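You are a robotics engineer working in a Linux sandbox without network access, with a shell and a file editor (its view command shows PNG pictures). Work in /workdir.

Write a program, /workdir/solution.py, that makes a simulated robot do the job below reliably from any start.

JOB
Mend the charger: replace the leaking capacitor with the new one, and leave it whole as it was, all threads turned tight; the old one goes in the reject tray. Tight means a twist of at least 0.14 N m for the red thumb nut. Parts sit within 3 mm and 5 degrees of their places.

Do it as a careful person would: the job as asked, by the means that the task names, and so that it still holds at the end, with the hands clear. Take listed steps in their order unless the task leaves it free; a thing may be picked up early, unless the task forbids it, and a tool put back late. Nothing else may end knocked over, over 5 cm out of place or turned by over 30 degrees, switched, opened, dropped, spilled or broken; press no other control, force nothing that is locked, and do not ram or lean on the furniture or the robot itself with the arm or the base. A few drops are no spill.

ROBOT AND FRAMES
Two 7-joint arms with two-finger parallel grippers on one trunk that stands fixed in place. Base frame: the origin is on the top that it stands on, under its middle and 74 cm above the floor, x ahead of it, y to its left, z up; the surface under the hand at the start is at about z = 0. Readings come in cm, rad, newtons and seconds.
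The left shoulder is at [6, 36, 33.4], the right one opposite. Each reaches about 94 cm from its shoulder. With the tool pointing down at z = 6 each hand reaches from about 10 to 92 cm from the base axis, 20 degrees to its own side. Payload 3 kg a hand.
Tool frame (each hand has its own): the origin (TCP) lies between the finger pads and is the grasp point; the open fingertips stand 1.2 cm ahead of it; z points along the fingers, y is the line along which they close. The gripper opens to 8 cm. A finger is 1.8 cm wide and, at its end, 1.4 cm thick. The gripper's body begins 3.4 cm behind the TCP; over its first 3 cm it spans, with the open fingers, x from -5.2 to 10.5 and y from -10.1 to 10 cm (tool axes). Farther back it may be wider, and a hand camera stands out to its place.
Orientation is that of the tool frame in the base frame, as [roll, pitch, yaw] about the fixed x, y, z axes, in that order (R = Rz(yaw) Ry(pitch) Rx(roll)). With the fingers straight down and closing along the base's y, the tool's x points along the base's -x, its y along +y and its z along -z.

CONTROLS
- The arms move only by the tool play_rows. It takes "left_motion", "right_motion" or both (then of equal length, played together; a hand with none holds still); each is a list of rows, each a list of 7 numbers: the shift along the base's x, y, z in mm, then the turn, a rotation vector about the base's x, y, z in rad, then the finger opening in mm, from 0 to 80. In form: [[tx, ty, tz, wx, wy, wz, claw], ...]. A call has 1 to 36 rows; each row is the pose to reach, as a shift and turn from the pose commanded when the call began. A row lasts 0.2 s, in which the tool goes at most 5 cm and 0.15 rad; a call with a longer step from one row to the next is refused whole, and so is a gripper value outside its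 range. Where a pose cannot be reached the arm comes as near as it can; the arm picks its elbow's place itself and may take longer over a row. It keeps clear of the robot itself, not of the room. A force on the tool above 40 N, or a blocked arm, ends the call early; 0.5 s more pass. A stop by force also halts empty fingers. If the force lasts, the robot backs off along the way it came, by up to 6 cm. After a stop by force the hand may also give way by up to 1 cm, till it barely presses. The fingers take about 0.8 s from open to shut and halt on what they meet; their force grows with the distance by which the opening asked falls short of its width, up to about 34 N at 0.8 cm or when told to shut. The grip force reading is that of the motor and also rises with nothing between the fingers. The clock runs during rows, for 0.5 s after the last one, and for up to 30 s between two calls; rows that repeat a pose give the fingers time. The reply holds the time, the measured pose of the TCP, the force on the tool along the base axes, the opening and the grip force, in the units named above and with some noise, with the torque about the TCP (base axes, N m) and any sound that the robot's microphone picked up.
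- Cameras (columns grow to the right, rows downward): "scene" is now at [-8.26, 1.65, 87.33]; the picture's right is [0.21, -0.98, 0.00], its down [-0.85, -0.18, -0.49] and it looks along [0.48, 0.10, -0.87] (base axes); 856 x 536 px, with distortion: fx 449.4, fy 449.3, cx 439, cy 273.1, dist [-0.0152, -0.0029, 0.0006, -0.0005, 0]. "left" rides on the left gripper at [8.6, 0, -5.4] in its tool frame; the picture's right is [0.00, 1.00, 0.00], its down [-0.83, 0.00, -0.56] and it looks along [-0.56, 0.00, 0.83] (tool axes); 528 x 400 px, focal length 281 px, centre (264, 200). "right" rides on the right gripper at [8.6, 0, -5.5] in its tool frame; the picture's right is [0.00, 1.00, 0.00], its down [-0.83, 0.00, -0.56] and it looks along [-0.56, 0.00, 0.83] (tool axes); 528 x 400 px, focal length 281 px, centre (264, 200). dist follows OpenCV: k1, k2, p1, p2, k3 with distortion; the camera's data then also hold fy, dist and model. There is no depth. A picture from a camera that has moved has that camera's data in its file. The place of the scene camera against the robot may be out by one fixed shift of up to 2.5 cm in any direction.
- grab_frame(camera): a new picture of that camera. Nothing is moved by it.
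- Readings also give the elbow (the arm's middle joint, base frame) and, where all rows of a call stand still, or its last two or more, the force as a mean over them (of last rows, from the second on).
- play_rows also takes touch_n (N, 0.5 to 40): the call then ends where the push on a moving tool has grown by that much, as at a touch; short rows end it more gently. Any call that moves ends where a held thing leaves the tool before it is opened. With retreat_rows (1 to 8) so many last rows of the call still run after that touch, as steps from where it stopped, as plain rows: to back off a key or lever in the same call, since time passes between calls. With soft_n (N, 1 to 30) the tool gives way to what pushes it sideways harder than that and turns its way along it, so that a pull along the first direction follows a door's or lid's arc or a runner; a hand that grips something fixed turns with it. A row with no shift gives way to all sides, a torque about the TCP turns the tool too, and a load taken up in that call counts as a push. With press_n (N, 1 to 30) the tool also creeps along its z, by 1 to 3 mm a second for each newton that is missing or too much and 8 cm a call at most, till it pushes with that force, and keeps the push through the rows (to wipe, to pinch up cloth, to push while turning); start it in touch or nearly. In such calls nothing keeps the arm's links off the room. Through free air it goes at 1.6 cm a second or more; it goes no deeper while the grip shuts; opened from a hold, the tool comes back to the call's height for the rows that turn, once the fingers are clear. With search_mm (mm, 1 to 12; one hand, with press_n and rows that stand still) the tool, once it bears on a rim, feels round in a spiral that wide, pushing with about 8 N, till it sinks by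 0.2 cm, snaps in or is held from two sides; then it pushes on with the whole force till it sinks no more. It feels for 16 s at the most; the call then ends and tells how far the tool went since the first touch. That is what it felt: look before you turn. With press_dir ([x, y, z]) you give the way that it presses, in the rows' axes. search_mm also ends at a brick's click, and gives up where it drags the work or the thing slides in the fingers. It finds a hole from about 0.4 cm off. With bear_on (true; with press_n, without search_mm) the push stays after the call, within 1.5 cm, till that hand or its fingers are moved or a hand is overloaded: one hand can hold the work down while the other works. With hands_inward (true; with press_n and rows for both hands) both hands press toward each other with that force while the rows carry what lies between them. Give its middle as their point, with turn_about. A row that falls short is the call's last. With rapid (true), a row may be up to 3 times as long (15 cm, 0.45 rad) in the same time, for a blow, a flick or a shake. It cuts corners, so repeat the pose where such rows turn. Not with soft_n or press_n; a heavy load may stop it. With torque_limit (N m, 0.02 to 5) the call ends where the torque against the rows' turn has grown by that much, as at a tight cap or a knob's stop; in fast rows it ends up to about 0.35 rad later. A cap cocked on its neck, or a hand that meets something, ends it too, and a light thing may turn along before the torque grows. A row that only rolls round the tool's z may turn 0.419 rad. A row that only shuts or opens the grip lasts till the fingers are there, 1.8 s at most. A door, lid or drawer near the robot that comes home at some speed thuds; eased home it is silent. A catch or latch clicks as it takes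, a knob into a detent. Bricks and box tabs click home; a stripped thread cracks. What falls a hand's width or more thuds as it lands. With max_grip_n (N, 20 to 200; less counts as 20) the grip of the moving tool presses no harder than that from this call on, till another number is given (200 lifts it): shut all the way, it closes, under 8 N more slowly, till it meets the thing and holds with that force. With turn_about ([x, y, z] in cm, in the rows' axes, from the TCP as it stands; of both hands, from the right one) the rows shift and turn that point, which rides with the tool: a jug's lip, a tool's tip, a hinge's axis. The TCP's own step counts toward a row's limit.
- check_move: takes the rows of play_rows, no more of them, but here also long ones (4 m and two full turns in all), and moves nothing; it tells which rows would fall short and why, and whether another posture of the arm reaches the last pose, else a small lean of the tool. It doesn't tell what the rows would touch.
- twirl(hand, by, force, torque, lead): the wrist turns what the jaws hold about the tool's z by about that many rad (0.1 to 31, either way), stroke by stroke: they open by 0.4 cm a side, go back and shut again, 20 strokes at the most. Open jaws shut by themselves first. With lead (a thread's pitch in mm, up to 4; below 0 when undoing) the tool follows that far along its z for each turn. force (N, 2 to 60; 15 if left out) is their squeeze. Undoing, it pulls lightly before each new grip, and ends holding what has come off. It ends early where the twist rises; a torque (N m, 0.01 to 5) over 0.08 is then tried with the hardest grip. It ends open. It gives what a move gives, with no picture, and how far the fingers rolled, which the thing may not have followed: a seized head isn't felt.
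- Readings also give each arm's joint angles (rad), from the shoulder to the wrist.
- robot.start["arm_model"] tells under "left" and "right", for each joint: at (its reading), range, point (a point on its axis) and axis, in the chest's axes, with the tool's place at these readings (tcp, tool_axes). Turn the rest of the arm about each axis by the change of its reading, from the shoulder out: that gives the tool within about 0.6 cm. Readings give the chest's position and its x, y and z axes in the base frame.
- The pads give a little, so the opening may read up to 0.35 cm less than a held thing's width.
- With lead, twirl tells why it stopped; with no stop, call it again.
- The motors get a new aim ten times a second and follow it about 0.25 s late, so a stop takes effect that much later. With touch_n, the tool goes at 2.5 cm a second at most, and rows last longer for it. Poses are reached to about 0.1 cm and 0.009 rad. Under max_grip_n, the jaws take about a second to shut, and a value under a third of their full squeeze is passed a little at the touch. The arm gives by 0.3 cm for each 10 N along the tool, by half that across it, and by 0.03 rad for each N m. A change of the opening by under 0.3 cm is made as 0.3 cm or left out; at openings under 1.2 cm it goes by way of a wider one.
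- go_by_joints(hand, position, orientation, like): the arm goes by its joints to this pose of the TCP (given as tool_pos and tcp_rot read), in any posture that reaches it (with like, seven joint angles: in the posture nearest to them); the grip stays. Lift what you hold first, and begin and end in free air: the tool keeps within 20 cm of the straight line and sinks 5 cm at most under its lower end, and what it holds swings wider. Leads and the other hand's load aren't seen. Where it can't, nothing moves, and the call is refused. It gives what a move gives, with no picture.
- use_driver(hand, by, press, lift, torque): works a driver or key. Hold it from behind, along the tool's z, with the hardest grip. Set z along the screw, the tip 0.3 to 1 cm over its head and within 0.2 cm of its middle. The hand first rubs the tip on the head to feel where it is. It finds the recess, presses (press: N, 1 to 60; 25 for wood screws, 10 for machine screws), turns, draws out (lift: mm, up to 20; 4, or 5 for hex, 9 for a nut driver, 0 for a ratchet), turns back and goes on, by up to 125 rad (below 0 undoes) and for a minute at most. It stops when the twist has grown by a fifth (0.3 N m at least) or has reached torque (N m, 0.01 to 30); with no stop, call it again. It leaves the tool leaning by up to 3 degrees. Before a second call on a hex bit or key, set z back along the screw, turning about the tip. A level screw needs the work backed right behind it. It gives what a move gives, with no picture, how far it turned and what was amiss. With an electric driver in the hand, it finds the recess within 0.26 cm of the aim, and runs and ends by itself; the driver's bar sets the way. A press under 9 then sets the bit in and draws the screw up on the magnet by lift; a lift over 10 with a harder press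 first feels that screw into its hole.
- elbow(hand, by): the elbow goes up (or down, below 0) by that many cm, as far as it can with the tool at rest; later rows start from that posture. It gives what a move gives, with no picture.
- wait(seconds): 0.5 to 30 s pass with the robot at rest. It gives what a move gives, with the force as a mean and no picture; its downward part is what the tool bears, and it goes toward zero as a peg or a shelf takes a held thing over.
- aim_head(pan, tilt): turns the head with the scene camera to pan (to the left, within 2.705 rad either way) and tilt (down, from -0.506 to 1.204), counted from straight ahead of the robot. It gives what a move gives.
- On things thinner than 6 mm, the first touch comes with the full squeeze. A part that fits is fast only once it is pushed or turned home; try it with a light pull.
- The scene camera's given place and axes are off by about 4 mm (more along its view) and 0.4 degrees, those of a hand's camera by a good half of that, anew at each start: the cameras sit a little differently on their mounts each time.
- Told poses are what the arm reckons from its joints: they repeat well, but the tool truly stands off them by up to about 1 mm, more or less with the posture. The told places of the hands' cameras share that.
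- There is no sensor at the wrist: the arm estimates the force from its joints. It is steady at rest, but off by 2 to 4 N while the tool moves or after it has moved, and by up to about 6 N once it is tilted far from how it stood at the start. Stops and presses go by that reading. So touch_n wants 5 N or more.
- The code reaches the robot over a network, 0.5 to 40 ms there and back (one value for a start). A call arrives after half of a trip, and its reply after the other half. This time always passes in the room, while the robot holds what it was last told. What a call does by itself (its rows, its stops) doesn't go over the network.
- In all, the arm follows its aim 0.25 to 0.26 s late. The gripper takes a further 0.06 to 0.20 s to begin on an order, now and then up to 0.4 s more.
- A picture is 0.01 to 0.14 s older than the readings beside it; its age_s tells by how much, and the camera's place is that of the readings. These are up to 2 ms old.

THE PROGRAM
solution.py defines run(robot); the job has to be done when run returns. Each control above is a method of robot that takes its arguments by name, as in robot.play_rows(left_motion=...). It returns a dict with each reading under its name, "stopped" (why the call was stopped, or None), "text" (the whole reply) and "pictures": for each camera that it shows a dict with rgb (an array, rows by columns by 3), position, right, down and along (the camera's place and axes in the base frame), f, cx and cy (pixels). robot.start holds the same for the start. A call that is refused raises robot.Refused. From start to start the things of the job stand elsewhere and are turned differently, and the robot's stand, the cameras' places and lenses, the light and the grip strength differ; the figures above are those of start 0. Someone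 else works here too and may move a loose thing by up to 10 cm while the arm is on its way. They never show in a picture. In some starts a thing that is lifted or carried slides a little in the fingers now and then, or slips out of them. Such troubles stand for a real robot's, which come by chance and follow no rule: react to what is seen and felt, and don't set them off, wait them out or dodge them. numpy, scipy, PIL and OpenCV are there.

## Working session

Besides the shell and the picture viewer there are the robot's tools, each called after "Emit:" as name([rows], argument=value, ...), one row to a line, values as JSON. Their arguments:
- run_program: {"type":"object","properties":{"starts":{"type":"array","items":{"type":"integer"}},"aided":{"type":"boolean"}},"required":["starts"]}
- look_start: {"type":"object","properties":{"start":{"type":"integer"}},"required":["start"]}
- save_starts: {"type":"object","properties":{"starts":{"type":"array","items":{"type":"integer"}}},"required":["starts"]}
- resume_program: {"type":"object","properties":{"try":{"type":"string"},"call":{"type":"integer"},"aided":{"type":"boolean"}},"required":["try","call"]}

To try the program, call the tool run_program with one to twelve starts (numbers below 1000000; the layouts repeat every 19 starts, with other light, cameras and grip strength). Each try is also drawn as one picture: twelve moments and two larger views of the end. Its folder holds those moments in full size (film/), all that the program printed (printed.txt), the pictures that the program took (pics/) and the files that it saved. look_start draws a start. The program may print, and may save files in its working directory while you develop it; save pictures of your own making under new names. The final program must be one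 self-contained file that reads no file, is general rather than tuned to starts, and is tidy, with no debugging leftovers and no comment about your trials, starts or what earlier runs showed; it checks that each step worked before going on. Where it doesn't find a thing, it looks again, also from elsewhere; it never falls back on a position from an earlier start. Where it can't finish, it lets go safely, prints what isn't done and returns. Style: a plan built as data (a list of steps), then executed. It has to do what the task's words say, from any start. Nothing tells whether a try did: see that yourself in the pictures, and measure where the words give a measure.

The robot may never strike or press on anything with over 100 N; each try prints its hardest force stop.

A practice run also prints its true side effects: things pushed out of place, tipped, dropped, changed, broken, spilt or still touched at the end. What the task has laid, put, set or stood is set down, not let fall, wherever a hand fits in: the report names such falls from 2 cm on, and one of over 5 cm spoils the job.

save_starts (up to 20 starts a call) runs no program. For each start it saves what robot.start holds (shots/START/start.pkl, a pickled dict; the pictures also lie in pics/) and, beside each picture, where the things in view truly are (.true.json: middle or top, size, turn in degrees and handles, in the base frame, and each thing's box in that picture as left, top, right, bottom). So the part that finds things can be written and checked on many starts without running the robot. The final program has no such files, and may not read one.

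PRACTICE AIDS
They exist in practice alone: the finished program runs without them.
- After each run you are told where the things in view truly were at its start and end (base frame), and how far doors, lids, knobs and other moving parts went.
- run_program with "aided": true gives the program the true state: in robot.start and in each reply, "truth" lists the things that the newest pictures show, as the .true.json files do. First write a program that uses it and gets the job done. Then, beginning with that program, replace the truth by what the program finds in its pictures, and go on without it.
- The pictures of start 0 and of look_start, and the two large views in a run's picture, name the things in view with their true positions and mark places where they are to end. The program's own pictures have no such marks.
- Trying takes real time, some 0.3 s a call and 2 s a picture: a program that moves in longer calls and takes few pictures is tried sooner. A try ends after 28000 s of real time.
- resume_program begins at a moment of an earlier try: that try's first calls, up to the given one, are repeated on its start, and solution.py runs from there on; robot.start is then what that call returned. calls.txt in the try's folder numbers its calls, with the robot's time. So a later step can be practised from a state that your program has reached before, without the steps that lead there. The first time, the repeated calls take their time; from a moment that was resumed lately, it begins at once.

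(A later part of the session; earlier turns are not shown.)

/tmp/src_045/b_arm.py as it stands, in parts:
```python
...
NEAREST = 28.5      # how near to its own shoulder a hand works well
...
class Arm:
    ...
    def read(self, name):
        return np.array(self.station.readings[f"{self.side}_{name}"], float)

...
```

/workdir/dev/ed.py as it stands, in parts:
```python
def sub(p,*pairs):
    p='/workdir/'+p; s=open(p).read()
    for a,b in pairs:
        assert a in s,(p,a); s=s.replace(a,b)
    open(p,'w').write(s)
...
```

```bash
cd /workdir && cat src/e_find.py src/e_grasp.py src/g_plan.py
```

```text
# ---------------------------------------------------------------- spotting parts

ON_BENCH = (0.7, 0.7, 0, 0, 0, 0.15)
ANYWHERE = (0.7, 0.7, 0.7, 0.2, 0.2, 0.2)
BASES = (((0, 0), 5.0), ((6, 36), 11.5), ((6, -36), 11.5))
LOOK_ALIKE = {"brown": ("orange", None)}    # the tray, and the charger's brass and coil
CELL, CORNER = 0.5, np.array([-4.0, -40.0])
LEVELS = (0, 0.7, 1.4, 2.1, 3, 4, 5, 7, 10, 13)
GRID = CORNER + CELL * np.dstack(np.meshgrid(np.arange(140), np.arange(210), indexing="ij"))


def footing(pose):
    """The level frame at the origin of a pose."""
    return shift(*place_of(pose))


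def blobs(view, colour):
    """The convex outlines of the patches of a colour."""
    mask = (view.mask(colour) & ~view.hidden).view(np.uint8)
    mask = cv2.morphologyEx(mask, cv2.MORPH_OPEN, np.ones((2, 2), np.uint8))
    contours, _ = cv2.findContours(mask, cv2.RETR_LIST, cv2.CHAIN_APPROX_SIMPLE)
    return [cv2.convexHull(contour)[:, 0].astype(np.float32) for contour in contours
            if cv2.contourArea(contour) > 40 and cv2.contourArea(contour, True) < 0]


def centroid(polygon):
    moments = cv2.moments(polygon)
    return np.array([moments["m10"], moments["m01"]]) / max(moments["m00"], 1e-6)


def guesses(view, kind, floors):
    """Rough poses in which a part would cover one of the blobs of its colour.

    floors holds the levels that it may lie on, each with a mask of where that level is.
    """
    colour, index = kind.mark

    def shape(pose):
        pixels = np.clip(view.project(carry(pose, kind.patches[index].corners)), -5000, 5000)
        return pixels[hull_of(pixels)].astype(np.float32)

    for blob, rest, (floor, extent) in itertools.product(blobs(view, colour), kind.rests, floors):
        middle = carry(rest, kind.patches[index].corners).mean(axis=0)
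        spot, area = view.at_level(centroid(blob), floor + middle[2]), cv2.contourArea(blob)
        if not values_at(extent, spot, beyond=False):
            continue
        poses = [level(*spot, yaw) @ shift(*-middle) @ rest for yaw in np.arange(0, math.pi, deg(7.5))]
        if not 0.4 < area / max(cv2.contourArea(shape(poses[0])), 1.0) < 2.5:
            continue
        common = np.array([cv2.intersectConvexConvex(blob, shape(pose))[0] for pose in poses])
        overlap = common / (area + np.array([cv2.contourArea(shape(pose)) for pose in poses]) - common)
        if overlap.max() > 0.45:
            yield from lookalikes(kind, poses[overlap.argmax()])


def lookalikes(kind, pose):
    """A pose and those with the same rough outline: turned end for end, or rolled over."""
    middle = middle_of(kind, pose)
    ends = [pose, shift(*middle) @ turn(z=math.pi) @ shift(*-middle) @ pose]
    if is_lying(pose):
        return [end @ turn(z=deg(roll)) for end in ends for roll in range(0, 180 if kind.period else 1, 45)]
    return ends if kind.period > math.pi else ends[:1]


def shape_of(thing, riders):
    """The patches of a thing and of the parts that ride on it."""
    return thing.kind.patches + [patch._replace(corners=carry(part.offset, patch.corners))
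                                 for part in riders for patch in part.kind.patches]


class Bench:
    """What is known of the bench: the things of the job, and where there is room."""

    def __init__(self):
        self.charger, self.tray = Part("charger", CHARGER), Part("reject tray", TRAY)
        self.parts = {name: Part(name, kind, seat) for name, (kind, seat) in STACK.items()}
        for part in self.parts.values():
            if part.kind is not NEW_CAPACITOR:
                part.carrier, part.offset = self.charger, part.seat
        self.clear = np.zeros((len(LEVELS), *GRID.shape[:2]), bool)

    def riders(self, thing):
        return [part for part in self.parts.values() if part.carrier is thing]

    def placed(self):
        """The things whose places on the bench or the charger are known."""
        return [thing for thing in (self.charger, self.tray, *self.parts.values())
                if thing.offset is not None and not isinstance(thing.carrier, Arm)]

    def floors(self):
        """The levels that a part may have fallen on: the low parts of the bench, and the tops of things."""
        tops = [(solid[:, 2].max(), cells_under(solid, margin=2)) for thing in self.placed()
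                if thing is not self.tray for solid in thing.solids]
        return [(0.0, self.relief() < 10)] + tops

    def fits(self, thing, poses, views, slack, reaches=(14, 8, 4, 2)):
        """Fits of a thing to the views from each of the poses, the best first; none sinks into the bench."""
        patches = shape_of(thing, self.riders(thing))
        fits = (fit(patches, pose, views, slack, footing(pose), reaches=reaches) for pose in poses)
        return sorted((found for found in fits if found.support and lowest(thing.kind, found.pose) > -0.3),
                      key=lambda found: -found.merit)

    def without_doubles(self, thing, view):
        """A view without what other things show of the colour by which this one is spotted."""
        colours = LOOK_ALIKE.get(thing.kind.mark[0], thing.kind.mark[:1])
        return view.ignoring([carry(other.pose, patch.corners) for other in self.placed() if other is not thing
                              for patch in other.kind.patches if patch.colour in colours], margin=3)

    def sightings(self, thing, views, near=None):
        """The fits of a thing wherever the views may show it, the likeliest first.

        A part that has been lost may lie on top of other things, or, less likely, lean against them.
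        """
        views = [self.without_doubles(thing, view) for view in views]
        fallen = thing.seat is not None and thing.last_seen is not None
        floors = self.floors() if fallen else [(0.0, np.ones(GRID.shape[:2], bool))]
        poses = [pose for view in views for pose in guesses(view, thing.kind, floors)
                 if near is None or math.dist(middle_of(thing.kind, pose)[:2], near[:2]) < 6]
        fits = self.fits(thing, poses, views, ON_BENCH)
        if fallen:
            leaning = self.fits(thing, [found.pose for found in fits[:6]], views, ANYWHERE)
            fits += [found._replace(merit=0.8 * found.merit) for found in leaning]
        return sorted(fits, key=lambda found: -found.merit)

    def follow(self, thing, view):
        """Tell whether a view shows a thing about where it is known to be, and note its exact pose."""
        fits = self.fits(thing, lookalikes(thing.kind, thing.pose), [view], ON_BENCH)
        is_there = bool(fits) and fits[0].support > 0.6
        if is_there:
            thing.offset = fits[0].pose
        return is_there

    def follow_round(self, part, view):
        """Follow the loose parts beside a part, which may have been pushed along with it."""
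        for other in self.parts.values():
            if other.is_loose and 0 < math.dist(other.middle, part.middle) < 8 and not self.follow(other, view):
                fits = self.sightings(other, [view], near=other.middle)
                other.offset = fits[0].pose if fits and fits[0].support > 0.7 else other.offset

    def is_on_its_seat(self, part):
        """Whether a part that was lost has dropped back onto its studs."""
        x, y, z = part.middle - middle_of(part.kind, self.charger.pose @ part.seat)
        return part.kind in (NUT, SLEEVE) and math.hypot(x, y) < 0.5 and abs(z) < 1.5

    def note(self, view):
        """Note at each level where the view shows free air with the mat behind it."""
        bare = view.bare_mat()
        for clear, z in zip(self.clear, LEVELS):
            clear |= view.read(bare, view.project(np.dstack([GRID, np.full(GRID.shape[:2], z)])))

    def relief(self, without=None):
        """The height map, with the known things drawn in at their present places.

        Views from above cannot bound the height of narrow things such as leads; they count as low.
        """
        free = self.clear[:-1] & self.clear[1:]
        bounds = np.where(free.any(axis=0), np.take(LEVELS, free.argmax(axis=0)), 30.0)
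        heights = grown(np.maximum(grown(grown(bounds, -7), 7), np.minimum(bounds, 2.5)), 1)
        solids = [(thing, solid) for thing in self.placed() for solid in thing.solids]
        for _, solid in solids:
            heights[cells_under(solid, margin=3)] = 0
        for centre, radius in BASES:
            heights[np.linalg.norm(GRID - centre, axis=2) < radius] = 30
        return piled_up(heights, [solid for thing, solid in solids if thing is not without])

    def room_for(self, part):
        """Height maps for the hand that puts a part down and fetches it again, and for the part itself.

        They also hold the places that are kept free. Parts from higher up in the charger lie there
        all that time; those from lower down come and go meanwhile, and need room for the fingers.
        """
        for_hand = for_part = self.relief(without=part)
        for other in self.parts.values():
            for pose in (other.parking, other.offset if other.is_loose else None):
                if other is not part and pose is not None:
                    solids, lower_by = solids_of(other.kind, pose), part.seat[2, 3] - other.seat[2, 3]
                    for_hand = piled_up(for_hand, solids * int(lower_by <= 0))
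                    for_part = piled_up(for_part, solids + [finger_room(other.kind, pose)] * int(lower_by >= 0))
        return for_hand, for_part


def grown(layer, cells):
    """A map whose high parts have spread, or shrunk, by so many cells."""
    return (cv2.dilate if cells > 0 else cv2.erode)(layer, np.ones((2 * abs(cells) + 1,) * 2, np.uint8))


def cells_under(solid, margin):
    mask = np.zeros(GRID.shape[:2], np.uint8)
    cells = ((solid[hull_of(solid[:, :2]), :2] - CORNER) / CELL).round().astype(np.int32)
    cv2.fillConvexPoly(mask, cells[:, ::-1].copy(), 1)
    return grown(mask, margin) > 0


def piled_up(relief, solids):
    for solid in solids:
        relief = np.maximum(relief, cells_under(solid, margin=1) * (solid[:, 2].max() + 0.2))
    return relief


def values_at(layer, points, beyond):
    """What a map of the bench holds under the points."""
    cells = ((points[..., :2] - CORNER) / CELL).round().astype(int)
    inside = ((cells >= 0) & (cells < layer.shape)).all(axis=-1)
    return np.where(inside, layer[cells[..., 0] * inside, cells[..., 1] * inside], beyond)


def dips(relief, points):
    """How deep each point dips into a height map."""
    return np.maximum(values_at(relief, points, beyond=30) - np.maximum(points[..., 2], 0), 0)


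def crowding(relief, points):
    """The cost of a cloud of points, or of each of several, for coming near to the things in a height map."""
    return sum(weight * np.log1p(dips(grown(relief, cells), points).sum(axis=-1))
               for cells, weight in ((-1, 10.0), (0, 1.5), (1, 0.4), (3, 0.1)))


# ---------------------------------------------------------------- grasps

# How the tool may lean about the line along which it closes; beyond, its camera or motor meets the bench.
LEANS = [turn(y=deg(lean)) @ FLIP for lean in sorted(range(-25, 46, 5), key=abs)]
TOPPLING = deg(22)  # the tilt from which a part that is let go still settles upright
FIT, PASS, MOVE = "fit it", "pass it over", "move it"

Grasp = namedtuple("Grasp", "arm tool width use")


def gripping(kind, pose, spot, yaw, lean=0.0, aside=0.0):
    """The tool pose at a spot of a loose part, high enough for the fingertips to clear what it lies on."""
    x, y, z = carry(pose, spot) + [0, 0, 0.2 * is_lying(pose)]
    least = lowest(kind, pose) + 1.2 * math.cos(lean) + 0.9 * abs(math.sin(lean)) + 0.25
    return level(x, y, max(z, least), yaw) @ shift(aside) @ turn(y=lean) @ FLIP


def is_passed_over(kind, pose):
    """Whether a part that lies so is best taken by the left hand and handed to the right."""
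    return kind in (NEW_CAPACITOR, SLEEVE) and abs(pose[2, 2]) < 0.2


def proper_grasp(kind, pose):
    """The tool pose that leads to fitting a loose part with the least ado."""
    heading = heading_of(kind, pose)
    if is_passed_over(kind, pose):
        return gripping(kind, pose, min(pinch.spot for pinch in kind.pinches), heading)
    return gripping(kind, pose, kind.pinches[0].spot, heading, deg(45) * is_lying(pose))


def all_grasps(kind, pose):
    """Tool poses that grip a loose part, each with the fingers' gap and whether it is the grip for fitting."""
    heading, on_end = heading_of(kind, pose), kind.is_round and abs(pose[2, 2]) > 0.97
    for pinch, angle, lean, aside in itertools.product(
            kind.pinches, range(0, 360, 30 if on_end else 180), (0, 25, -25, 45), (0, 0.5, -0.5)):
        if not (on_end and pinch.lengthwise):
            yaw = heading + deg(angle + 90 * pinch.lengthwise)
            is_plain = pinch is kind.pinches[0] and lean == aside == 0 and (on_end or angle == 0)
            yield (gripping(kind, pose, pinch.spot, yaw, deg(lean), aside), pinch.width,
                   is_plain and tilt_of(pose) < deg(5) and kind is not NEW_CAPACITOR)


def least_tilt(hold):
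    """How near to upright the hand can bring a part that it holds so."""
    return min(tilt_of(lean @ hold) for lean in LEANS)


def grounded(kind, pose):
    """The pose shifted so that the part touches the bench with its middle over the origin."""
    return shift(*-middle_of(kind, pose)[:2], -lowest(kind, pose)) @ pose


def landing(kind, hold):
    """The pose over the origin in which a part that is held so is let go, and the one that it comes to rest in."""
    poses, rest = [lean @ hold for lean in LEANS], kind.rests[0]
    if is_lying(rest) or (kind.is_round and least_tilt(hold) > TOPPLING):
        pose, rest = min(poses, key=lambda pose: round(abs(pose[2, 2]), 1)), next(filter(is_lying, kind.rests))
    else:
        pose = min(poses, key=tilt_of)
    heading = 0.0 if kind.is_round and not is_lying(rest) else heading_of(kind, pose)
    return grounded(kind, turn(z=-heading) @ pose), rest


def awkwardness(arm, tool, width, relief):
    """How badly a tool pose suits an arm and its open hand; zero if there is room all round."""
    return arm.strain(tool) + dips(relief, carry(tool, hand_points(width + PLAY))).sum()


def finger_room(kind, pose):
    """The strip of mat where the fingers go round a part."""
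    return carry(proper_grasp(kind, pose), box(0.7, (kind.width + PLAY) / 2 + 1.5, (0, 0))) * [1, 1, 0]


def footprint(kind, pose):
    """Points all over the mat that a part covers, and a little beyond."""
    x, y = np.abs(np.vstack(solids_of(kind, pose))[:, :2]).max(axis=0) + 0.4
    return np.array(lattice(np.linspace(-x, x, int(2 * x) + 2), np.linspace(-y, y, int(2 * y) + 2), 0))


def cheapest_first(offers, toll):
    """Sorted pairs of a cost and a choice, sorted anew with a toll added, which is worked out only as needed."""
    waiting = []
    for number, (cost, choice) in enumerate(offers):
        while waiting and waiting[0][0] <= cost:
            yield heapq.heappop(waiting)[::2]
        heapq.heappush(waiting, (cost + toll(choice), number, choice))
    yield from (offer[::2] for offer in sorted(waiting))


# ---------------------------------------------------------------- the plan

Step = namedtuple("Step", "words action part", defaults=(None,))

PLAN = [
    Step("look over the bench", Mender.survey),
    Step("measure the right camera's mount", Mender.calibrate_right),
    Step("measure the left camera's mount", Mender.calibrate_left),
    Step("choose where to put the parts down", Mender.share_out_the_mat),
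    Step("undo the first thumb nut", Mender.take_off, "first nut"),
    Step("undo the second thumb nut", Mender.take_off, "second nut"),
    Step("lift off the guard", Mender.take_off, "guard"),
    Step("lift off the first sleeve", Mender.take_off, "first sleeve"),
    Step("lift off the second sleeve", Mender.take_off, "second sleeve"),
    Step("lift off the board", Mender.take_off, "board"),
    Step("put the leaking capacitor in the reject tray", Mender.discard, "old capacitor"),
    Step("gather what has gone astray", Mender.gather),
    Step("plug in the new capacitor", Mender.plug_in, "new capacitor"),
    Step("put the board back", Mender.put_back, "board"),
    Step("put the second sleeve back", Mender.put_back, "second sleeve"),
    Step("put the first sleeve back", Mender.put_back, "first sleeve"),
    Step("put the guard back", Mender.put_back, "guard"),
    Step("turn the second thumb nut tight", Mender.screw_on, "second nut"),
    Step("turn the first thumb nut tight", Mender.screw_on, "first nut"),
    Step("take the hands away", Mender.stand_back),
]
TRIES = 6


def carry_out(mender, step):
    """Do one step, trying again after a trouble; tell whether it is done."""
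    for attempt in range(TRIES):
        try:
            if attempt:
                mender.recover()
            step.action(mender, *([step.part] if step.part else []))
            return True
        except Trouble as trouble:
            print(f"While trying to {step.words}: {trouble}.")
    return False


def run(robot):
    mender = Mender(robot)
    for number, step in enumerate(PLAN):
        if not carry_out(mender, step):
            print("Not done: " + "; ".join(left.words for left in PLAN[number:]) + ".")
            carry_out(mender, Step("let go", Mender.give_up))
            return
    print("The charger is mended.")
```

```bash
cd /workdir && sed -n 1,300p src/f_work.py
```

```text
# ---------------------------------------------------------------- the work

def camera_at(x, y, z, yaw, tilt=0.0):
    """The tool pose that brings the camera to a place, looking ahead along the yaw."""
    return level(x, y, z, yaw) @ turn(y=tilt) @ FLIP @ shift(-8.6, 0, 5.45)


AHEAD = deg(90)     # the right hand's handiest yaw
LOOKOUTS = [camera_at(x, y, z, deg(yaw), deg(tilt)) for x, y, z, yaw, tilt in (
    (26, -6, 40, 90, 25), (30, 17, 35, 90, 5), (38, 12, 35, 180, 10),
    (36, -10, 35, 180, 10), (34, 26, 33, 150, 10), (16, 12, 36, 30, 15), (40, 0, 38, 90, 20))]
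SIDES = (0, 60, -60, 30, -30, 90, -90, 120, -120)
CALIBRATION = ((225, 8, 23.5), (180, 7, 26), (135, 9, 23.5), (45, 7, 26), (5, 8, 23.5), (90, 11, 23.5))
HAND_OVER = level(38, 0, 28, -AHEAD) @ turn(y=deg(-45)) @ FLIP
MOUNTED = (0.3, 0.3, 0.3, 0.005, 0.005, 0.005)
MEASURED = (0.08, 0.08, 0.05, 0, 0, 0.005)
AS_GRIPPED = (0.04, 0.2, 1.0, 0.01, 0.01, 0.01)
PASSED_OVER = (0.3, 0.2, 1.0, 0.01, 0.01, 0.01)
SWAYING = (0.5, 0.2, 1.0, 0.01, 0.15, 0.01)
IN_HAND = {NUT: (NUT.patches, AS_GRIPPED), SLEEVE: (SLEEVE_IN_SHADE, AS_GRIPPED), NEW_CAPACITOR: (BARREL, PASSED_OVER)}
SKEW = deg(35)      # the hand's turn from the line of the studs that clears them at the socket
TOUCH = 7.0         # N
LEAD = 0.8          # mm a turn
THREAD = 0.5        # how far a nut rises till it leaves its thread
SNUG = 0.2          # N m at which the running down of a nut ends
TIGHT = 0.2         # N m that a nut has to bear: 0.14, and a margin for the wrist's coarse reading
ENTRY = {NEW_CAPACITOR: SOCKET_TOP + 0.7, BOARD: STUD_TOP, SLEEVE: STUD_TOP, GUARD: STUD_TOP - 1.45, NUT: STUD_TOP}


class Mender:
    """The steps of the job."""

    def __init__(self, robot):
        station = Station(robot)
        self.left = Arm(station, "left", RESTING, deg(-15), [0.0, deg(65), deg(130)], stretch=14.0)
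        self.right = Arm(station, "right", TRAVEL, deg(35), [deg(20), deg(-35)], stretch=0.0)
        self.bench = Bench()

    # ------------------------------------------------------------ looking

    def call_on(self, arm):
        """Get one arm ready for work, with the other at rest."""
        (self.left if arm is self.right else self.right).retire()
        arm.wake()

    def can_reach(self, arm, pose):
        self.call_on(arm)
        return arm.can_reach(pose)

    def look(self, arm):
        """A view beyond what the hand holds."""
        return arm.look().ignoring(arm.load.solids if arm.load else [])

    def look_from(self, arm, pose):
        self.call_on(arm)
        arm.fly(pose)
        view = self.look(arm)
        self.bench.note(view)
        return view

    def views_of(self, spot, back, *arms):
        """Views of a spot from several sides, steep ones first, taken as they are asked for."""
        tall = grown(self.bench.relief(), -12)
        for arm, slant, angle in itertools.product(arms or (self.right, self.left), (0, 15, 30), SIDES):
            yaw = deg(angle) + (AHEAD if arm is self.right else 0.0)
            pose = level(*spot[:2], 0, yaw) @ turn(y=-deg(slant)) @ camera_at(-back, 0, TRAVEL + 5.5, 0)
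            pose = at_height(pose, TRAVEL)
            if not awkwardness(arm, pose, arm.gap, tall) and self.can_reach(arm, pose):
                yield self.look_from(arm, pose)

    def lookouts(self, thing):
        """Views for a search, first of the place where a thing was lost and then of the whole bench."""
        if thing.last_seen is not None:
            yield from itertools.islice(self.views_of(place_of(thing.last_seen), 8.0), 3)
        yield from (self.look_from(self.right, pose) for pose in LOOKOUTS if self.can_reach(self.right, pose))

    def search(self, thing):
        """Look for a thing whose place is not known, going close to whatever may be it; return the last view."""
        examined = []
        for lookout in self.lookouts(thing):
            for sighting in self.bench.sightings(thing, [lookout]):
                spot = middle_of(thing.kind, sighting.pose)
                if sighting.support > 0.4 and all(math.dist(spot[:2], other[:2]) > 3 for other in examined):
                    examined.append(spot)
                    view = self.examine(thing, spot, lookout)
                    if view:
                        return view
        raise Astray(f"the {thing.name} is nowhere to be seen")

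    def examine(self, thing, spot, lookout):
        """Measure from two sides how a thing lies at a spot; return the last view if it is truly there."""
        earlier = []
        for view in itertools.chain(itertools.islice(self.views_of(spot, 5.0 + radius_of(thing.kind)), 3), [lookout]):
            for other in earlier:
                fits = self.bench.sightings(thing, [other, view], near=spot) if other.arm is view.arm else []
                if fits and fits[0].support > 0.55:
                    thing.is_found_at(fits[0].pose)
                    return view
            earlier.append(view)
        return None

    def find(self, thing):
        """Measure from close by where a thing lies, searching for it if it has gone; return the last view."""
        if thing.offset is not None:
            for view in itertools.islice(self.views_of(thing.middle, 3.0 + radius_of(thing.kind)), 2):
                if self.bench.follow(thing, view):
                    return view
            thing.lose()
        return self.search(thing)

    def confirm(self, thing, view):
        """The pose in which a view shows a thing that should not have moved since it was found."""
        fits = self.bench.fits(thing, [thing.pose], [view], ON_BENCH, reaches=(20, 10, 5, 2))
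        if not fits or fits[0].support < 0.3 or np.greater(apart(thing.pose, fits[0].pose), (1.0, 0.35)).any():
            raise Trouble(f"the {thing.name} is not where it was")
        return fits[0].pose

    def gauge(self, part):
        """Measure how a part sits in the right hand, where it may have slid; return the view beyond it."""
        view, (patches, usual) = self.right.look(), IN_HAND.get(part.kind, (part.kind.patches, SWAYING))
        plain, swayed = (
            max((fit(patches, raised(part.pose, -slid), [view], slack, self.right.pose, reaches=(14, 8, 4, 2))
                 for slid in (0, 0.7, 1.4, -0.5)), key=lambda found: found.support) for slack in (usual, SWAYING))
        found = swayed if swayed.support > plain.support + 0.2 else plain
        if found.support < 0.4:
            raise Trouble(f"the {part.name} was not seen in the fingers")
        part.rides_on(self.right, found.pose)
        return view.ignoring(part.solids)

    def gauge_blades(self, part):
        """Measure with the left camera how the blades of a held capacitor stand."""
        view = self.left.look()
        poses = [part.pose @ turn(z=deg(roll)) for roll in range(0, 180, 15)]
        ends = [fit(BLADE_END, pose, [view], (0.3, 0.3, 0.3, 0.02, 0.02, 2.0)) for pose in poses]
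        tips = [fit(BLADE_TIPS, end.pose, [view], (0.1, 0.1, 0.1, 0, 0, 2.0), reaches=(4, 3, 3, 2)) for end in ends]
        found = max(tips, key=lambda found: found.support)
        if found.support < 0.55:
            raise Trouble(f"the blades of the {part.name} were not seen")
        part.rides_on(part.carrier, found.pose)

    # ------------------------------------------------------------ picking and placing

    def hover(self, arm, tool, part):
        """Fly to a place over a tool pose from which the hand can feel its way down."""
        depth = dips(self.bench.relief(without=part), carry(tool, hand_points(arm.opening))).max()
        arm.fly(raised(tool, np.clip(TRAVEL - tool[2, 3], 4.0, 4.0 + depth)))

    def close_on(self, arm, part, tool, width):
        """Bring the open fingers round a part and shut them on it."""
        if arm.move(tool @ shift(z=-0.3), stride=0.6, touch=TOUCH + 2):
            raise Trouble(f"the fingers met something on their way to the {part.name}")
        arm.settle(tool)
        if not -0.3 < arm.grip(width - SQUEEZE) - width < 0.8:
            arm.grip(width + PLAY)
            raise Trouble(f"the fingers missed the {part.name}")

    def take(self, arm, part):
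        """Note that a part is in the fingers, which square it and centre it between them."""
        hold = inverse(arm.pose) @ part.pose
        closing = hold[1, :3]
        face = unit(closing * [1, 1, 0] if part.kind.is_round and abs(closing[2]) < 0.7 else closing.round())
        hold = turn(*np.cross(hold[:3, :3] @ face, [0, 1, 0])) @ hold
        part.carrier, part.offset, arm.load = arm, shift(y=-middle_of(part.kind, hold)[1]) @ hold, part

    def release(self, part, carrier):
        """Let go of a part, which then rides on the carrier, and draw the hand back."""
        arm = part.carrier
        part.rides_on(carrier, part.pose)
        arm.load = None
        arm.grip(arm.opening + SQUEEZE + PLAY)
        arm.move(arm.pose @ shift(z=-3.0), stride=1.5)

    def choose_grasp(self, part, detour):
        """The handiest grasp of a loose part; detour is the cost of one that only serves to move it."""
        kind, relief = part.kind, self.bench.relief(without=part)
        own = piled_up(np.zeros_like(relief), part.solids)
        grasps = [Grasp(arm, tool, width, FIT if fits and arm is self.right else MOVE)
                  for tool, width, fits in all_grasps(kind, part.pose) for arm in (self.right, self.left)]
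        if is_passed_over(kind, part.pose):
            grasps.append(Grasp(self.left, proper_grasp(kind, part.pose), kind.width, PASS))

        def cost(arm, tool, width, use):
            total = 3 * (awkwardness(arm, tool, width, relief) + dips(own, carry(tool, HAND_BODY)).sum())
            total += part.misgiving(tool)
            if use is MOVE:
                tilt = 0.0 if is_lying(kind.rests[0]) else least_tilt(inverse(tool) @ part.pose)
                total += detour + 15 * tilt + 2 * tilt_of(tool @ FLIP) + math.dist(tool[:2, 3], part.middle[:2])
            return total

        ranking = sorted(((cost(*grasp), grasp) for grasp in grasps),
                         key=lambda pair: (pair[0] // 5, pair[1].arm is self.left, pair[0]))
        for price, grasp in ranking[:80]:
            if price < 150 and self.can_reach(grasp.arm, grasp.tool):
                return grasp
        raise Astray(f"neither hand can get at the {part.name}")

    def pick_up(self, part, detour=10):
        """Lift a loose part, after a last look that it is still there; tell what the grasp is good for."""
        self.bench.follow_round(part, self.find(part))
        if self.bench.is_on_its_seat(part):
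            part.carrier, part.offset = self.bench.charger, part.seat
            raise Trouble(f"the {part.name} has dropped onto its stud")
        arm, tool, width, use = self.choose_grasp(part, detour)
        part.missed.append(tool)
        arm.grip(width + PLAY)
        self.hover(arm, tool, part)
        pose = self.confirm(part, arm.look())
        tool, part.offset = pose @ inverse(part.pose) @ tool, pose
        self.close_on(arm, part, tool, width)
        part.missed.clear()
        self.take(arm, part)
        self.lift(part)
        return use

    def lift(self, part):
        """Raise a held part straight up, feeling its way as long as it may be on the studs.

        A nut is unscrewed as it rises, or the mouth of its thread would hold it back.
        """
        arm, charger = part.carrier, self.bench.charger
        rise = STUD_TOP + 0.5 - part.pose[2, 3]
        if part.kind in (OLD_CAPACITOR, NEW_CAPACITOR):
            arm.move(raised(arm.pose, 1.5), stride=0.4)
        elif 0 < rise < 6 and math.dist(part.middle[:2], charger.pose[:2, 3]) < 8:
            room = np.clip(arm.roll_at(arm.pose) + ROLL, 0, 0.9)
            twist, stride = (-room, 0.1) if part.kind is NUT else (0.0, 0.4)
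            if arm.move(raised(arm.pose, rise) @ turn(z=twist), stride=stride, touch=2 * TOUCH):
                self.release(part, charger)
                part.offset = part.seat
                raise Trouble(f"the {part.name} is stuck")
        arm.move(at_height(arm.pose, TRAVEL))

    def lower(self, part, target, onto=None):
        """Bring a held part down on what lies under the target pose; it may have slid in the fingers."""
        arm = part.carrier
        goal = target @ inverse(part.offset)
        self.hover(arm, goal, part)
        if onto:
            self.confirm(onto, self.look(arm))
        if arm.move(raised(goal, 2.0), stride=0.6, touch=TOUCH + 2):
            raise Trouble(f"something lies where the {part.name} was to go")
        if not arm.move(raised(goal, -1.3), stride=0.15, touch=TOUCH):
            raise Trouble(f"the {part.name} met nothing to stand on")

    def free_places(self, part, rest):
        """Level frames from which a part that rests so can be fetched, each with its cost, the cheapest first.

        For want of room on the mat, the board goes on the guard.
        """
        kind, charger, guard = part.kind, self.bench.charger, self.bench.parts["guard"]
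        for_hand, for_part = self.bench.room_for(part)
        arm, yaw = (self.left, 0.0) if is_passed_over(kind, rest) else (self.right, AHEAD)
        tool, area = proper_grasp(kind, rest), footprint(kind, rest)
        hand = carry(tool, hand_points(kind.width + PLAY))
        near = place_of(charger.pose @ shift(-12, 8) if part.parking is None else part.parking)
        free = (for_part == 0) & (GRID[..., 0] > 11) & (GRID[..., 0] < charger.pose[0, 3] + 11)
        spots = np.pad(GRID[::2, ::2][free[::2, ::2]], ((0, 0), (0, 1)))
        places = []
        for angle in np.radians(range(-90, 91, 15)):
            costs = 0.3 * abs(angle) + 0.03 * np.linalg.norm(spots - near, axis=1) + sum(
                crowding(relief, spots[:, None] + carry(turn(z=yaw + angle), points))
                for relief, points in ((for_hand, hand), (for_part, area)))
            places += [(cost, level(*spot, yaw + angle)) for cost, spot in zip(costs, spots) if cost < 60]
        if kind is BOARD and guard.is_loose:
            on_guard = raised(guard.pose, length_of(GUARD))
            places.append((1.5 + crowding(for_hand, carry(on_guard, hand)), on_guard))
        return cheapest_first(sorted(places, key=lambda pair: pair[0]), lambda place: 1.5 * arm.strain(place @ tool))

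    def choose_place(self, part, pose, rest):
        """The best place where a held part can be let go in this pose."""
        arm, relief, tool = part.carrier, self.bench.relief(), pose @ inverse(part.offset)

        def toll(place):
            return awkwardness(arm, place @ tool, arm.opening + SQUEEZE, grown(relief, -1)) + part.misgiving(place @ tool)

        for _, place in itertools.islice(cheapest_first(self.free_places(part, rest), toll), 60):
            if self.can_reach(arm, place @ tool):
                part.missed.append(place @ tool)
                return place
        raise Trouble(f"there is no room for the {part.name}")

    def set_down(self, part):
        """Put a held part on a free place, upright if it will stand, and see how it has come to rest."""
        arm, (pose, rest) = part.carrier, landing(part.kind, part.offset)
        place = self.choose_place(part, pose, rest)
        self.lower(part, place @ pose, onto=self.bench.parts["guard"] if place[2, 3] > 1 else None)
        self.release(part, None)
        part.offset, part.missed = place @ rest, []
        if not self.bench.follow(part, arm.look()):
            self.find(part)

    def get_hold_of(self, part):
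        """Get a part into either hand, from wherever it is."""
        if part.carrier is self.bench.charger:
            self.detach(part)
        elif part.carrier is None:
            self.pick_up(part)
```

```bash
cd /workdir && sed -n 300,600p src/f_work.py; cat dev/hook.py
```

```text
    def fetch(self, part):
        """Get a loose part into the right hand, held as it is needed for fitting."""
        for detour in (10, 40, 40, 40):
            use = self.pick_up(part, detour)
            if use is PASS:
                self.pass_over(part)
            if use is not MOVE:
                return
            self.set_down(part)
        raise Trouble(f"the {part.name} cannot be taken the right way")

    def pass_over(self, part):
        """Give a part that the left hand holds crosswise to the right hand, top first."""
        left, right = self.left, self.right
        left.fly(HAND_OVER)
        if part.kind is NEW_CAPACITOR:
            self.gauge_blades(part)
        along = -part.pose[:3, 2]
        across = unit(np.cross(along, left.pose[:3, 2]))
        facing = part.pose @ shift(z=length_of(part.kind) - 0.35)
        facing[:3, :3] = np.array([np.cross(across, along), across, along]).T
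        skew = yaw_of(FLIP @ inverse(facing) @ part.pose)
        roll = min(np.radians(range(-35, 36, 5)), key=lambda roll: abs(abs(wrap(skew + roll, math.pi)) - SKEW) + abs(roll) / 2)
        grasp = facing @ turn(z=roll if part.kind.period else 0.0)
        right.grip(part.kind.width + PLAY)
        right.move(grasp @ shift(z=-10), grasp @ shift(z=-3))
        self.close_on(right, part, grasp, part.kind.width)
        self.take(right, part)
        left.load = None
        left.grip(part.kind.width + PLAY)
        left.move(left.pose @ shift(1.0, 0, -1.5), stride=1.0)
        if part.kind is NEW_CAPACITOR:
            self.gauge_blades(part)
        self.part_hands()
        self.call_on(right)

    def part_hands(self):
        """Draw the empty hand away if the two have met."""
        if apart(self.left.pose, self.right.pose)[0] < 8:
            arm, way = (self.left, shift(4.0, 0, -4.0)) if self.right.load else (self.right, shift(z=-10.0))
            arm.move(arm.pose @ way, stride=1.5)

    def recover(self):
        """Bring the hands into free air after a trouble, and note a part that has left the fingers."""
        for arm in (self.right, self.left):
            if arm.has_lost_load():
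                arm.load.lose()
                arm.load = None
            if arm.load is None and arm.opening < arm.gap - 0.3:
                arm.grip(min(arm.gap + PLAY, 8.0))
            if arm.pose[2, 3] < TRAVEL - 1 and arm.load:
                self.lift(arm.load)
            elif arm.pose[2, 3] < TRAVEL - 1:
                back = arm.pose @ shift(z=-3.0)
                arm.move(back, at_height(back, max(TRAVEL, back[2, 3])), stride=1.0)
        self.part_hands()

    def give_up(self):
        """Put down whatever is in the hands, and take them away."""
        self.recover()
        for arm in (self.right, self.left):
            if arm.load:
                self.set_down(arm.load)
        self.stand_back()

    # ------------------------------------------------------------ steps

    def survey(self):
        """Find the charger, the tray and the new capacitor, and see where the mat is bare."""
        views = [self.look_from(self.right, lookout) for lookout in LOOKOUTS[:4]]
        for thing in (self.bench.charger, self.bench.tray, self.bench.parts["new capacitor"]):
            fits = (found for view in views for found in self.bench.sightings(thing, [view]))
            thing.offset = next((found.pose for found in fits if found.support > 0.5), None)
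            if thing.offset is None:
                self.search(thing)

    def calibrate_right(self):
        """Learn how the right camera sits on its mount, by viewing the charger from all round."""
        charger = self.bench.charger
        if charger.offset is None:
            self.search(charger)
        x, y, _ = place_of(charger.pose)
        poses = [level(x, y, 0, deg(yaw)) @ camera_at(-back, 0, z, 0) for yaw, back, z in CALIBRATION]
        views = [self.look_from(self.right, pose) for pose in poses if not self.right.strain(pose)]
        patches = shape_of(charger, self.bench.riders(charger))
        found = fit(patches, charger.pose, views, ON_BENCH, mount_slack=MOUNTED, reaches=(20, 10, 5, 3, 2))
        if found.support < 0.7:
            charger.offset = None
            raise Trouble("the views of the charger do not agree")
        charger.offset, self.right.mount = found.pose, found.mount

    def calibrate_left(self):
        """Learn the same of the left camera, by viewing the charger where the right one has found it."""
        charger = self.bench.charger
        self.find(charger)
        views = list(itertools.islice(self.views_of(charger.middle, 10.0, self.left), 3))
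        patches = shape_of(charger, self.bench.riders(charger))
        found = views and fit(patches, charger.pose, views, MEASURED, mount_slack=MOUNTED, reaches=(20, 10, 5, 3, 2))
        if not found or found.support < 0.55:
            raise Trouble("the left camera does not see the charger")
        self.left.mount = found.mount

    def share_out_the_mat(self):
        """Keep places free for the parts that will have to be put down; the board takes what is left."""
        self.call_on(self.right)
        for name in ("guard", "new capacitor", "first nut", "second nut", "first sleeve", "second sleeve"):
            part = self.bench.parts[name]
            rest = part.kind.rests[0]
            poses = (place @ rest for cost, place in self.free_places(part, rest) if cost < 15)
            part.parking = next((pose for pose in itertools.islice(poses, 30)
                                 if is_lying(pose) or self.right.can_reach(proper_grasp(part.kind, pose))), None)

    def unscrew(self, part, grasp):
        """Turn a nut till it comes off its thread or will turn no more, and keep hold of it."""
        arm = self.right
        for _ in range(6):
            reply = arm.twirl(-31, lead=-LEAD)
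            if reply["stopped"]:
                part.offset = raised(part.seat, THREAD)
                if "still held" not in reply["text"]:
                    arm.grip(part.kind.width + PLAY)
                    self.close_on(arm, part, raised(grasp, THREAD), part.kind.width)
                return
            arm.settle(at_height(grasp, min(arm.pose[2, 3], grasp[2, 3] + THREAD)))
        raise Trouble(f"the {part.name} does not come off")

    def detach(self, part):
        """Take a part off the charger."""
        arm, charger = self.right, self.bench.charger
        self.find(charger)
        grasp = part.pose @ level(0, 0, part.kind.grip, -SKEW if part.kind is OLD_CAPACITOR else 0.0) @ FLIP
        arm.grip(part.kind.width + PLAY)
        arm.fly(at_height(grasp, STUD_TOP + 3))
        self.check_charger(arm.look())
        self.close_on(arm, part, grasp, part.kind.width)
        if part.kind is NUT:
            self.unscrew(part, grasp)
        self.take(arm, part)
        self.lift(part)
        arm.fly(at_height(grasp, TRAVEL))

    def check_charger(self, view):
        charger = self.bench.charger
        if apart(charger.pose, self.confirm(charger, view))[0] > 0.5:
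            raise Trouble("the charger has moved")

    def take_off(self, name):
        """Take a part off the charger and put it on the mat; a small one that has gone astray can wait."""
        part = self.bench.parts[name]
        try:
            self.get_hold_of(part)
        except Astray as trouble:
            if part.carrier is not None or not part.kind.is_round:
                raise
            print(f"For now {trouble}.")
        else:
            self.set_down(part)

    def gather(self):
        """Fetch from the bare charger, or from wherever else, the parts that went astray."""
        for part in self.bench.parts.values():
            if part.kind in (NUT, SLEEVE) and not (part.is_loose and lowest(part.kind, part.pose) < 0.5):
                self.get_hold_of(part)
                self.set_down(part)

    def is_tray_filled(self):
        """Whether something shows in the tray."""
        view = self.find(self.bench.tray)
        mouth = view.cover([carry(self.bench.tray.pose, box(5.0, 4.0, (2.8, 2.8)))]) & ~view.hidden
        return (mouth & ~view.mask("red") & ~view.mask("orange")).sum() > 0.035 * mouth.sum()

    def place_in_tray(self, part):
        """The pose in which a held capacitor lies on the floor of the tray, or leans on it ready to lie down."""
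        arm, tray, relief = part.carrier, self.bench.tray, self.bench.relief()
        yaws = sorted(np.arange(4) * math.pi / 2 + yaw_of(tray.pose), key=lambda yaw: abs(wrap(yaw - AHEAD)))
        poses = [grounded(part.kind, lean @ part.offset) for lean in LEANS]
        poses = [shift(*-pose[:2, 3] - 1.5 * unit(pose[:2, 2])) @ pose for pose in poses if abs(pose[2, 2]) < 0.95]
        targets = [level(*tray.pose[:2, 3], 0.5, yaw) @ pose for yaw in yaws for pose in poses[:4]]
        for target in sorted(targets, key=lambda target: awkwardness(
                arm, target @ inverse(part.offset), arm.opening + SQUEEZE, relief)):
            if self.can_reach(arm, target @ inverse(part.offset)):
                return target
        raise Trouble("the hand does not get to the tray")

    def discard(self, name):
        """Pull the old capacitor and lay it in the tray."""
        part, tray = self.bench.parts[name], self.bench.tray
        if self.is_tray_filled() and part.carrier is None:
            return
        self.get_hold_of(part)
        self.lower(part, self.place_in_tray(part), onto=tray)
        self.release(part, None)
        part.lose()
        if not self.is_tray_filled():
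            raise Trouble(f"the {name} is not in the tray")

    def line_up(self, part):
        """Bring a part just over its studs or its socket, and tell the tool pose that seats it."""
        arm, charger = self.right, self.bench.charger
        if part.carrier is not None:
            self.get_hold_of(part)
            self.set_down(part)
        self.find(charger)
        self.fetch(part)
        spin = yaw_of(FLIP @ part.offset)
        part.offset = part.offset @ turn(z=(wrap(spin, part.kind.period) if part.kind.period else 0.0) - spin)
        seat = charger.pose @ part.seat
        arm.fly(at_height(seat, STUD_TOP + 2.0) @ inverse(part.offset))
        self.check_charger(self.gauge(part))
        over = at_height(seat, ENTRY[part.kind] + 0.4) @ inverse(part.offset)
        if arm.move(raised(over, 0.3), stride=0.6, touch=TOUCH + 2):
            raise Trouble(f"the {part.name} met something on its way down")
        arm.settle(over)
        return seat @ inverse(part.offset)

    def slide_home(self, part, goal):
        """Lower a part till it bears, and tell how far it then stands over its seat."""
        if not self.right.move(raised(goal, -1.0), stride=0.15, touch=TOUCH + 3):
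            raise Trouble(f"the {part.name} met no seat")
        return part.pose[2, 3] - part.seat[2, 3]

    def thread_on(self, part, proud):
        """Slide a part down the studs till it stands no more than so much over its seat."""
        goal = self.line_up(part)
        if self.slide_home(part, goal) > proud:
            self.right.stand(press_n=8, search_mm=3)
            if self.slide_home(part, at_height(self.right.pose, goal[2, 3])) > proud:
                raise Trouble(f"the {part.name} does not go down")

    def leave_fitted(self, part):
        self.release(part, self.bench.charger)
        part.offset, part.parking = part.seat, None

    def put_back(self, name):
        """Put a part onto the studs."""
        part = self.bench.parts[name]
        self.thread_on(part, proud=0.3)
        self.leave_fitted(part)

    def plug_in(self, name):
        """Push the new capacitor into the socket till it snaps in."""
        part, arm = self.bench.parts[name], self.right
        self.slide_home(part, self.line_up(part))
        if not any("snap" in arm.stand(press_n=force, search_mm=3)["text"] for force in (20, 28)):
            raise Trouble(f"the {name} does not snap into the socket")
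        self.leave_fitted(part)

    def screw_on(self, name):
        """Put a nut on its stud, run it down and turn it tight."""
        part, arm, charger = self.bench.parts[name], self.right, self.bench.charger
        self.thread_on(part, proud=0.8)
        seated = charger.pose @ part.seat @ shift(z=part.kind.grip) @ FLIP
        height = part.pose[2, 3] + part.kind.grip - 0.1
        part.carrier, part.offset, part.parking, arm.load = charger, part.seat, None, None
        arm.grip(part.kind.width + PLAY)
        rolled = 0.0
        for _ in range(7):
            arm.settle(at_height(seated, max(height, seated[2, 3])))
            reply = arm.twirl(31, lead=LEAD, torque=SNUG)
            rolled, height = rolled + abs(reply["fingers rolled"]), arm.pose[2, 3]
            if "twist" in reply["text"] and rolled > 25:
                arm.settle(seated)
                if arm.wring() >= TIGHT:
                    arm.move(raised(arm.pose, 3.0))
                    return
        raise Trouble(f"the {name} does not get tight")

    def stand_back(self):
        """Take both hands away."""
        for arm in (self.right, self.left):
            arm.retire()

# ---- dev hook
import pickle as _pk, time as _time, sys as _sys, traceback as _tb, base64 as _b64
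np.set_printoptions(precision=2, suppress=True, linewidth=170)
_N=[0]; _CALLS=[0]; _T={}
NAMES={'charger':'charger','reject tray':'reject tray','old capacitor':'leaking capacitor','new capacitor':'new capacitor','board':'regulator board','guard':'slotted guard','first sleeve':'spacer sleeve','second sleeve':'spacer sleeve','first nut':'red thumb nut','second nut':'red thumb nut'}
def extra(r):
    std=('t:','left_','right_','chest','head pan','left joints','right joints')
    return ' | '.join(l for l in r['text'].split('\n') if l and not l.startswith(std))
_print=print
def log(*a):
    with open('log.txt','a') as f: _print('[%d %.0f]'%(_CALLS[0],_T.get('t',0)),*a,file=f)
def print(*a): log('***',*a); _print(_CALLS[0],*[str(x)[:150] for x in a])
_call=Station.call
def _dev_call(self,control,**k):
    r=_call(self,control,**k); _CALLS[0]+=1; _T['t']=self.readings['t']; _T['st']=self
    if control not in('grab_frame','check_move'): open('joints.txt','a').write('%d %s %s\n'%(_CALLS[0],control[:5],' '.join('%s %s'%(np.round(r[h+'_tool_pos']),np.round(r[h+'_joint angles'],1)) for h in('right','left'))))
    if control=='grab_frame': _T['truth']=r.get('truth')
    elif control!='check_move' and (r.get('stopped') or 'heard' in r['text'] or control=='twirl' or 'press_n' in k or 'out of reach' in r['text']):
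        h=k.get('hand') or ('left' if 'left_motion' in k else 'right')
        log('  ',control,'z%.2f'%r[h+'_tool_pos'][2],'F',r[h+'_contact_force'],'gap',r[h+'_finger_gap'],extra(r).replace('the force on the tool changed by as much as was asked','TOUCH').split('; the commanded pose')[0][:300],'T%s'%r[h+'_torque'] if control=='twirl' else '')
    return r
Station.call=_dev_call
_look=Arm.look
def _dev_look(self):
    v=_look(self); _N[0]+=1; f=_sys._getframe(1); pic=self.station.readings['pictures'][self.side]
    tag='/'.join(g.function for g in __import__('inspect').stack(0)[1:5])
    d=dict(pic={k:x for k,x in pic.items() if k!='rgb'},side=self.side,pose=self.pose,gap=self.gap,mount=self.mount.copy(),white=self.white,truth=_T.get('truth'),t=_T['t'],call=_CALLS[0],tag=tag,step=_T.get('step'),state=snap(_T['m']) if 'm' in _T else None,png=cv2.imencode('.png',pic['rgb'])[1])
    _pk.dump(d,open('v%03d.pkl'%_N[0],'wb'))
    return v
Arm.look=_dev_look
def err(part):
    if part.offset is None: return 'unknown'
    m=carry(part.pose,[0,-3.2,5.6]) if part.kind is CHARGER else part.middle
    ts=[t for t in _T.get('truth') or [] if t['name']==NAMES[part.name] and 'centre' in t]
    s='%s yaw%.1f tilt%.1f'%(m,math.degrees(yaw_of(part.pose)),math.degrees(math.acos(np.clip(part.pose[2,2],-1,1))))
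    if ts:
        t=min(ts,key=lambda t:np.linalg.norm(m-t['centre'])); s+=' err%s true %s/%s'%(m-t['centre'],t['yaw'],t['tilt'])
    return s
def after(name,say):
    f=getattr(Mender,name)
    def g(self,*a,**k):
        r=f(self,*a,**k); log('  ',name,say(self,r,*a)); return r
    setattr(Mender,name,g)
def holdof(p):
    h=FLIP@p.offset if abs(p.offset[2,2])>.5 else p.offset; return 'hold%s rot%s'%(place_of(p.offset),np.degrees(turn_of(h)).round(1))
after('find',lambda m,r,p:p.name+' '+err(p))
after('gauge',lambda m,r,p,*a:holdof(p)+' s%.2f '%_T['sup']+err(p))
after('examine',lambda m,r,p,spot,lo:'%s at %s %s '%(p.name,spot.round(),_T.get('sight'))+err(p))
_sight=Bench.sightings
def _ds(self,t,vs,near=None):
    t0=_time.process_time(); r=_sight(self,t,vs,near); _T['sight']=' '.join('s%.2f/m%.0f/t%.0f/z%.1f'%(f.support,f.merit,math.degrees(tilt_of(f.pose)),lowest(t.kind,f.pose)) for f in r[:3])+' n%d %.0fs'%(len(r),_time.process_time()-t0); return r
Bench.sightings=_ds
after('gauge_blades',lambda m,r,p:'%s hold%s spin%.1f '%(p.carrier.side,place_of(p.offset),math.degrees(yaw_of((FLIP if p.carrier is m.right else turn(y=deg(90)))@p.offset)))+err(p))
def tooltxt(t): return '%s yaw%.0f lean%.0f'%(place_of(t).round(1),math.degrees(yaw_of(t@FLIP)),math.degrees(math.asin(-(t@FLIP)[2,0])))
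after('choose_grasp',lambda m,r,p,d:'%s %s w%.1f %s awk%.1f'%(r.arm.side,r.use,r.width,tooltxt(r.tool),awkwardness(r.arm,r.tool,r.width,m.bench.relief(without=p))))
after('choose_place',lambda m,r,p,pose,rest:'%s tilt%.0f rest%.0f'%(tooltxt(r@pose@inverse(p.offset)),math.degrees(tilt_of(pose)),math.degrees(tilt_of(rest))))
after('place_in_tray',lambda m,r,p:tooltxt(r@inverse(p.offset)))
after('set_down',lambda m,r,p:'%s s%.2f '%(p.name,_T['sup'])+err(p))
after('take',lambda m,r,a,p:holdof(p)+' gap%.2f'%a.gap)
_wring=Arm.wring
def _dw(self):
    L=[]; mv=self.move
    def m2(*a,**k): mv(*a,**k); L.append('%.2f/%.2f'%(self.read('torque')[2],self.gap))
    self.move=m2
    try: r=_wring(self)
    finally: del self.move
    log('   wring %.2f'%r,' '.join(L[8:]),'idle %.2f'%np.mean([float(x.split('/')[0]) for x in L[:8]])); return r
Arm.wring=_dw
def things(m): return {'charger':m.bench.charger,'reject tray':m.bench.tray,**m.bench.parts}
_fit=fit
def fit(*a,**k):
    r=_fit(*a,**k); _T['sup']=r.support; return r
after('confirm',lambda m,r,p,v:'%s d%s dyaw%.1f s%.2f'%(p.name,place_of(r)-place_of(p.pose),math.degrees(yaw_of(r@inverse(p.pose))),_T['sup']))
after('slide_home',lambda m,r,p,g:'%s left %.2f F%s'%(p.name,r,m.right.read('contact_force')))
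def snap(m,full=False):
    nm=lambda c:None if c is None else getattr(c,'side',None) or c.name
    return dict(things={k:(nm(p.carrier),p.offset) for k,p in things(m).items()},parking={k:p.parking for k,p in things(m).items()},last={k:p.last_seen for k,p in things(m).items()},heights=np.packbits(m.bench.clear) if full else None,arms={a.side:(a.mount,a.white,a.opening,nm(a.load)) for a in(m.left,m.right)})
def set_heights(b,h): b.clear=np.unpackbits(h).reshape(b.clear.shape)>0 if h.ndim==1 else np.array([h<=z for z in LEVELS])
after('calibrate_left',lambda m,r:'s%.2f L%s R%s'%(_T['sup'],m.left.mount*[1,1,1,57,57,57],m.right.mount*[1,1,1,57,57,57]))
def restore(m,s):
    by={**things(m),'left':m.left,'right':m.right,None:None}
    for k,(c,o) in s['things'].items(): by[k].carrier,by[k].offset,by[k].parking=by[c],o,s['parking'][k]
    for k,(mo,w,op,l) in s['arms'].items(): a=by[k]; a.mount,a.white,a.opening,a.load=mo,w,op,by[l]
    for k,x in s.get('last',{}).items(): by[k].last_seen=x
    set_heights(m.bench,s['heights'])
def resumed(robot):
    S=min(_pk.loads(__import__('zlib').decompress(_b64.b64decode(STATE))),key=lambda S:abs(S['t']-robot.start['t'])); robot.start['arm_model']=S['arm_model']; m=_T['m']=Mender(robot); restore(m,S['state']); _CALLS[0]=S['call']
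    for a in(m.left,m.right):
        if a.load is None or S['lost']: a.opening,a.load=min(a.gap,8),None
    if S['lost']: p=m.bench.parts[S['lost']]; p.carrier,p.offset,p.last_seen=None,None,(m.right.pose if not m.right.is_resting() else m.left.pose)@FLIP
    return m,S
_carry_out=carry_out
def carry_out(m,step):
    _T['m']=m; i=_T['step']=PLAN.index(step) if step in PLAN else 99
    _pk.dump(dict(state=snap(m,True),call=_CALLS[0],arm_model=m.right.station.readings['arm_model']),open('s%02d.pkl'%i,'wb'))
    if i==4: log(str({n[:8]:p.parking is not None and (*place_of(p.parking)[:2].round().astype(int).tolist(),round(math.degrees(yaw_of(p.parking)))) for n,p in m.bench.parts.items()}))
    log('STEP',i,step.words,'j',m.right.read('joint angles')[[0,1,2,6]].round(1))
    return _carry_out(m,step)
def steps(m,a,b=None):
    for s in PLAN[a:b]:
        if not carry_out(m,s): return print('gave up')
_run=run
def guarded(f,*a):
    try: f(*a)
    except Exception as e: log(_tb.format_exc()); print('CRASH',repr(e)[:200],_tb.extract_tb(e.__traceback__)[-1][1:3])
def run(robot): guarded(_run,robot)
```

```bash
cd /workdir && cat > /tmp/e1.py <<'EOF'
exec(open('/workdir/dev/ed.py').read())
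sub('/workdir/src/f_work.py',
("""        places = []
        for angle in np.radians(range(-90, 91, 15)):
            costs = 0.3 * abs(angle) + 0.03 * np.linalg.norm(spots - near, axis=1) + sum(
""","""        cramped = sum(np.maximum(room - np.linalg.norm(spots[:, :2] - centre, axis=1), 0)
                      for centre, room in (((0, 0), 19), (arm.shoulder[:2], NEAREST + 4)))
        places = []
        for angle in np.radians(range(-90, 91, 15)):
            costs = 0.3 * abs(angle) + 0.15 * cramped + 0.03 * np.linalg.norm(spots - near, axis=1) + sum(
"""))
EOF
python3 /tmp/e1.py && ./build.sh full.py && timeout 550 python3 dev/pk.py 2>&1 | tail -45
```

```text
Traceback (most recent call last):
  File "/tmp/e1.py", line 2, in <module>
    sub('/workdir/src/f_work.py',
    ~~~^^^^^^^^^^^^^^^^^^^^^^^^^^
  File "<string>", line 2, in sub
FileNotFoundError: [Errno 2] No such file or directory: '/workdir//workdir/src/f_work.py'
```

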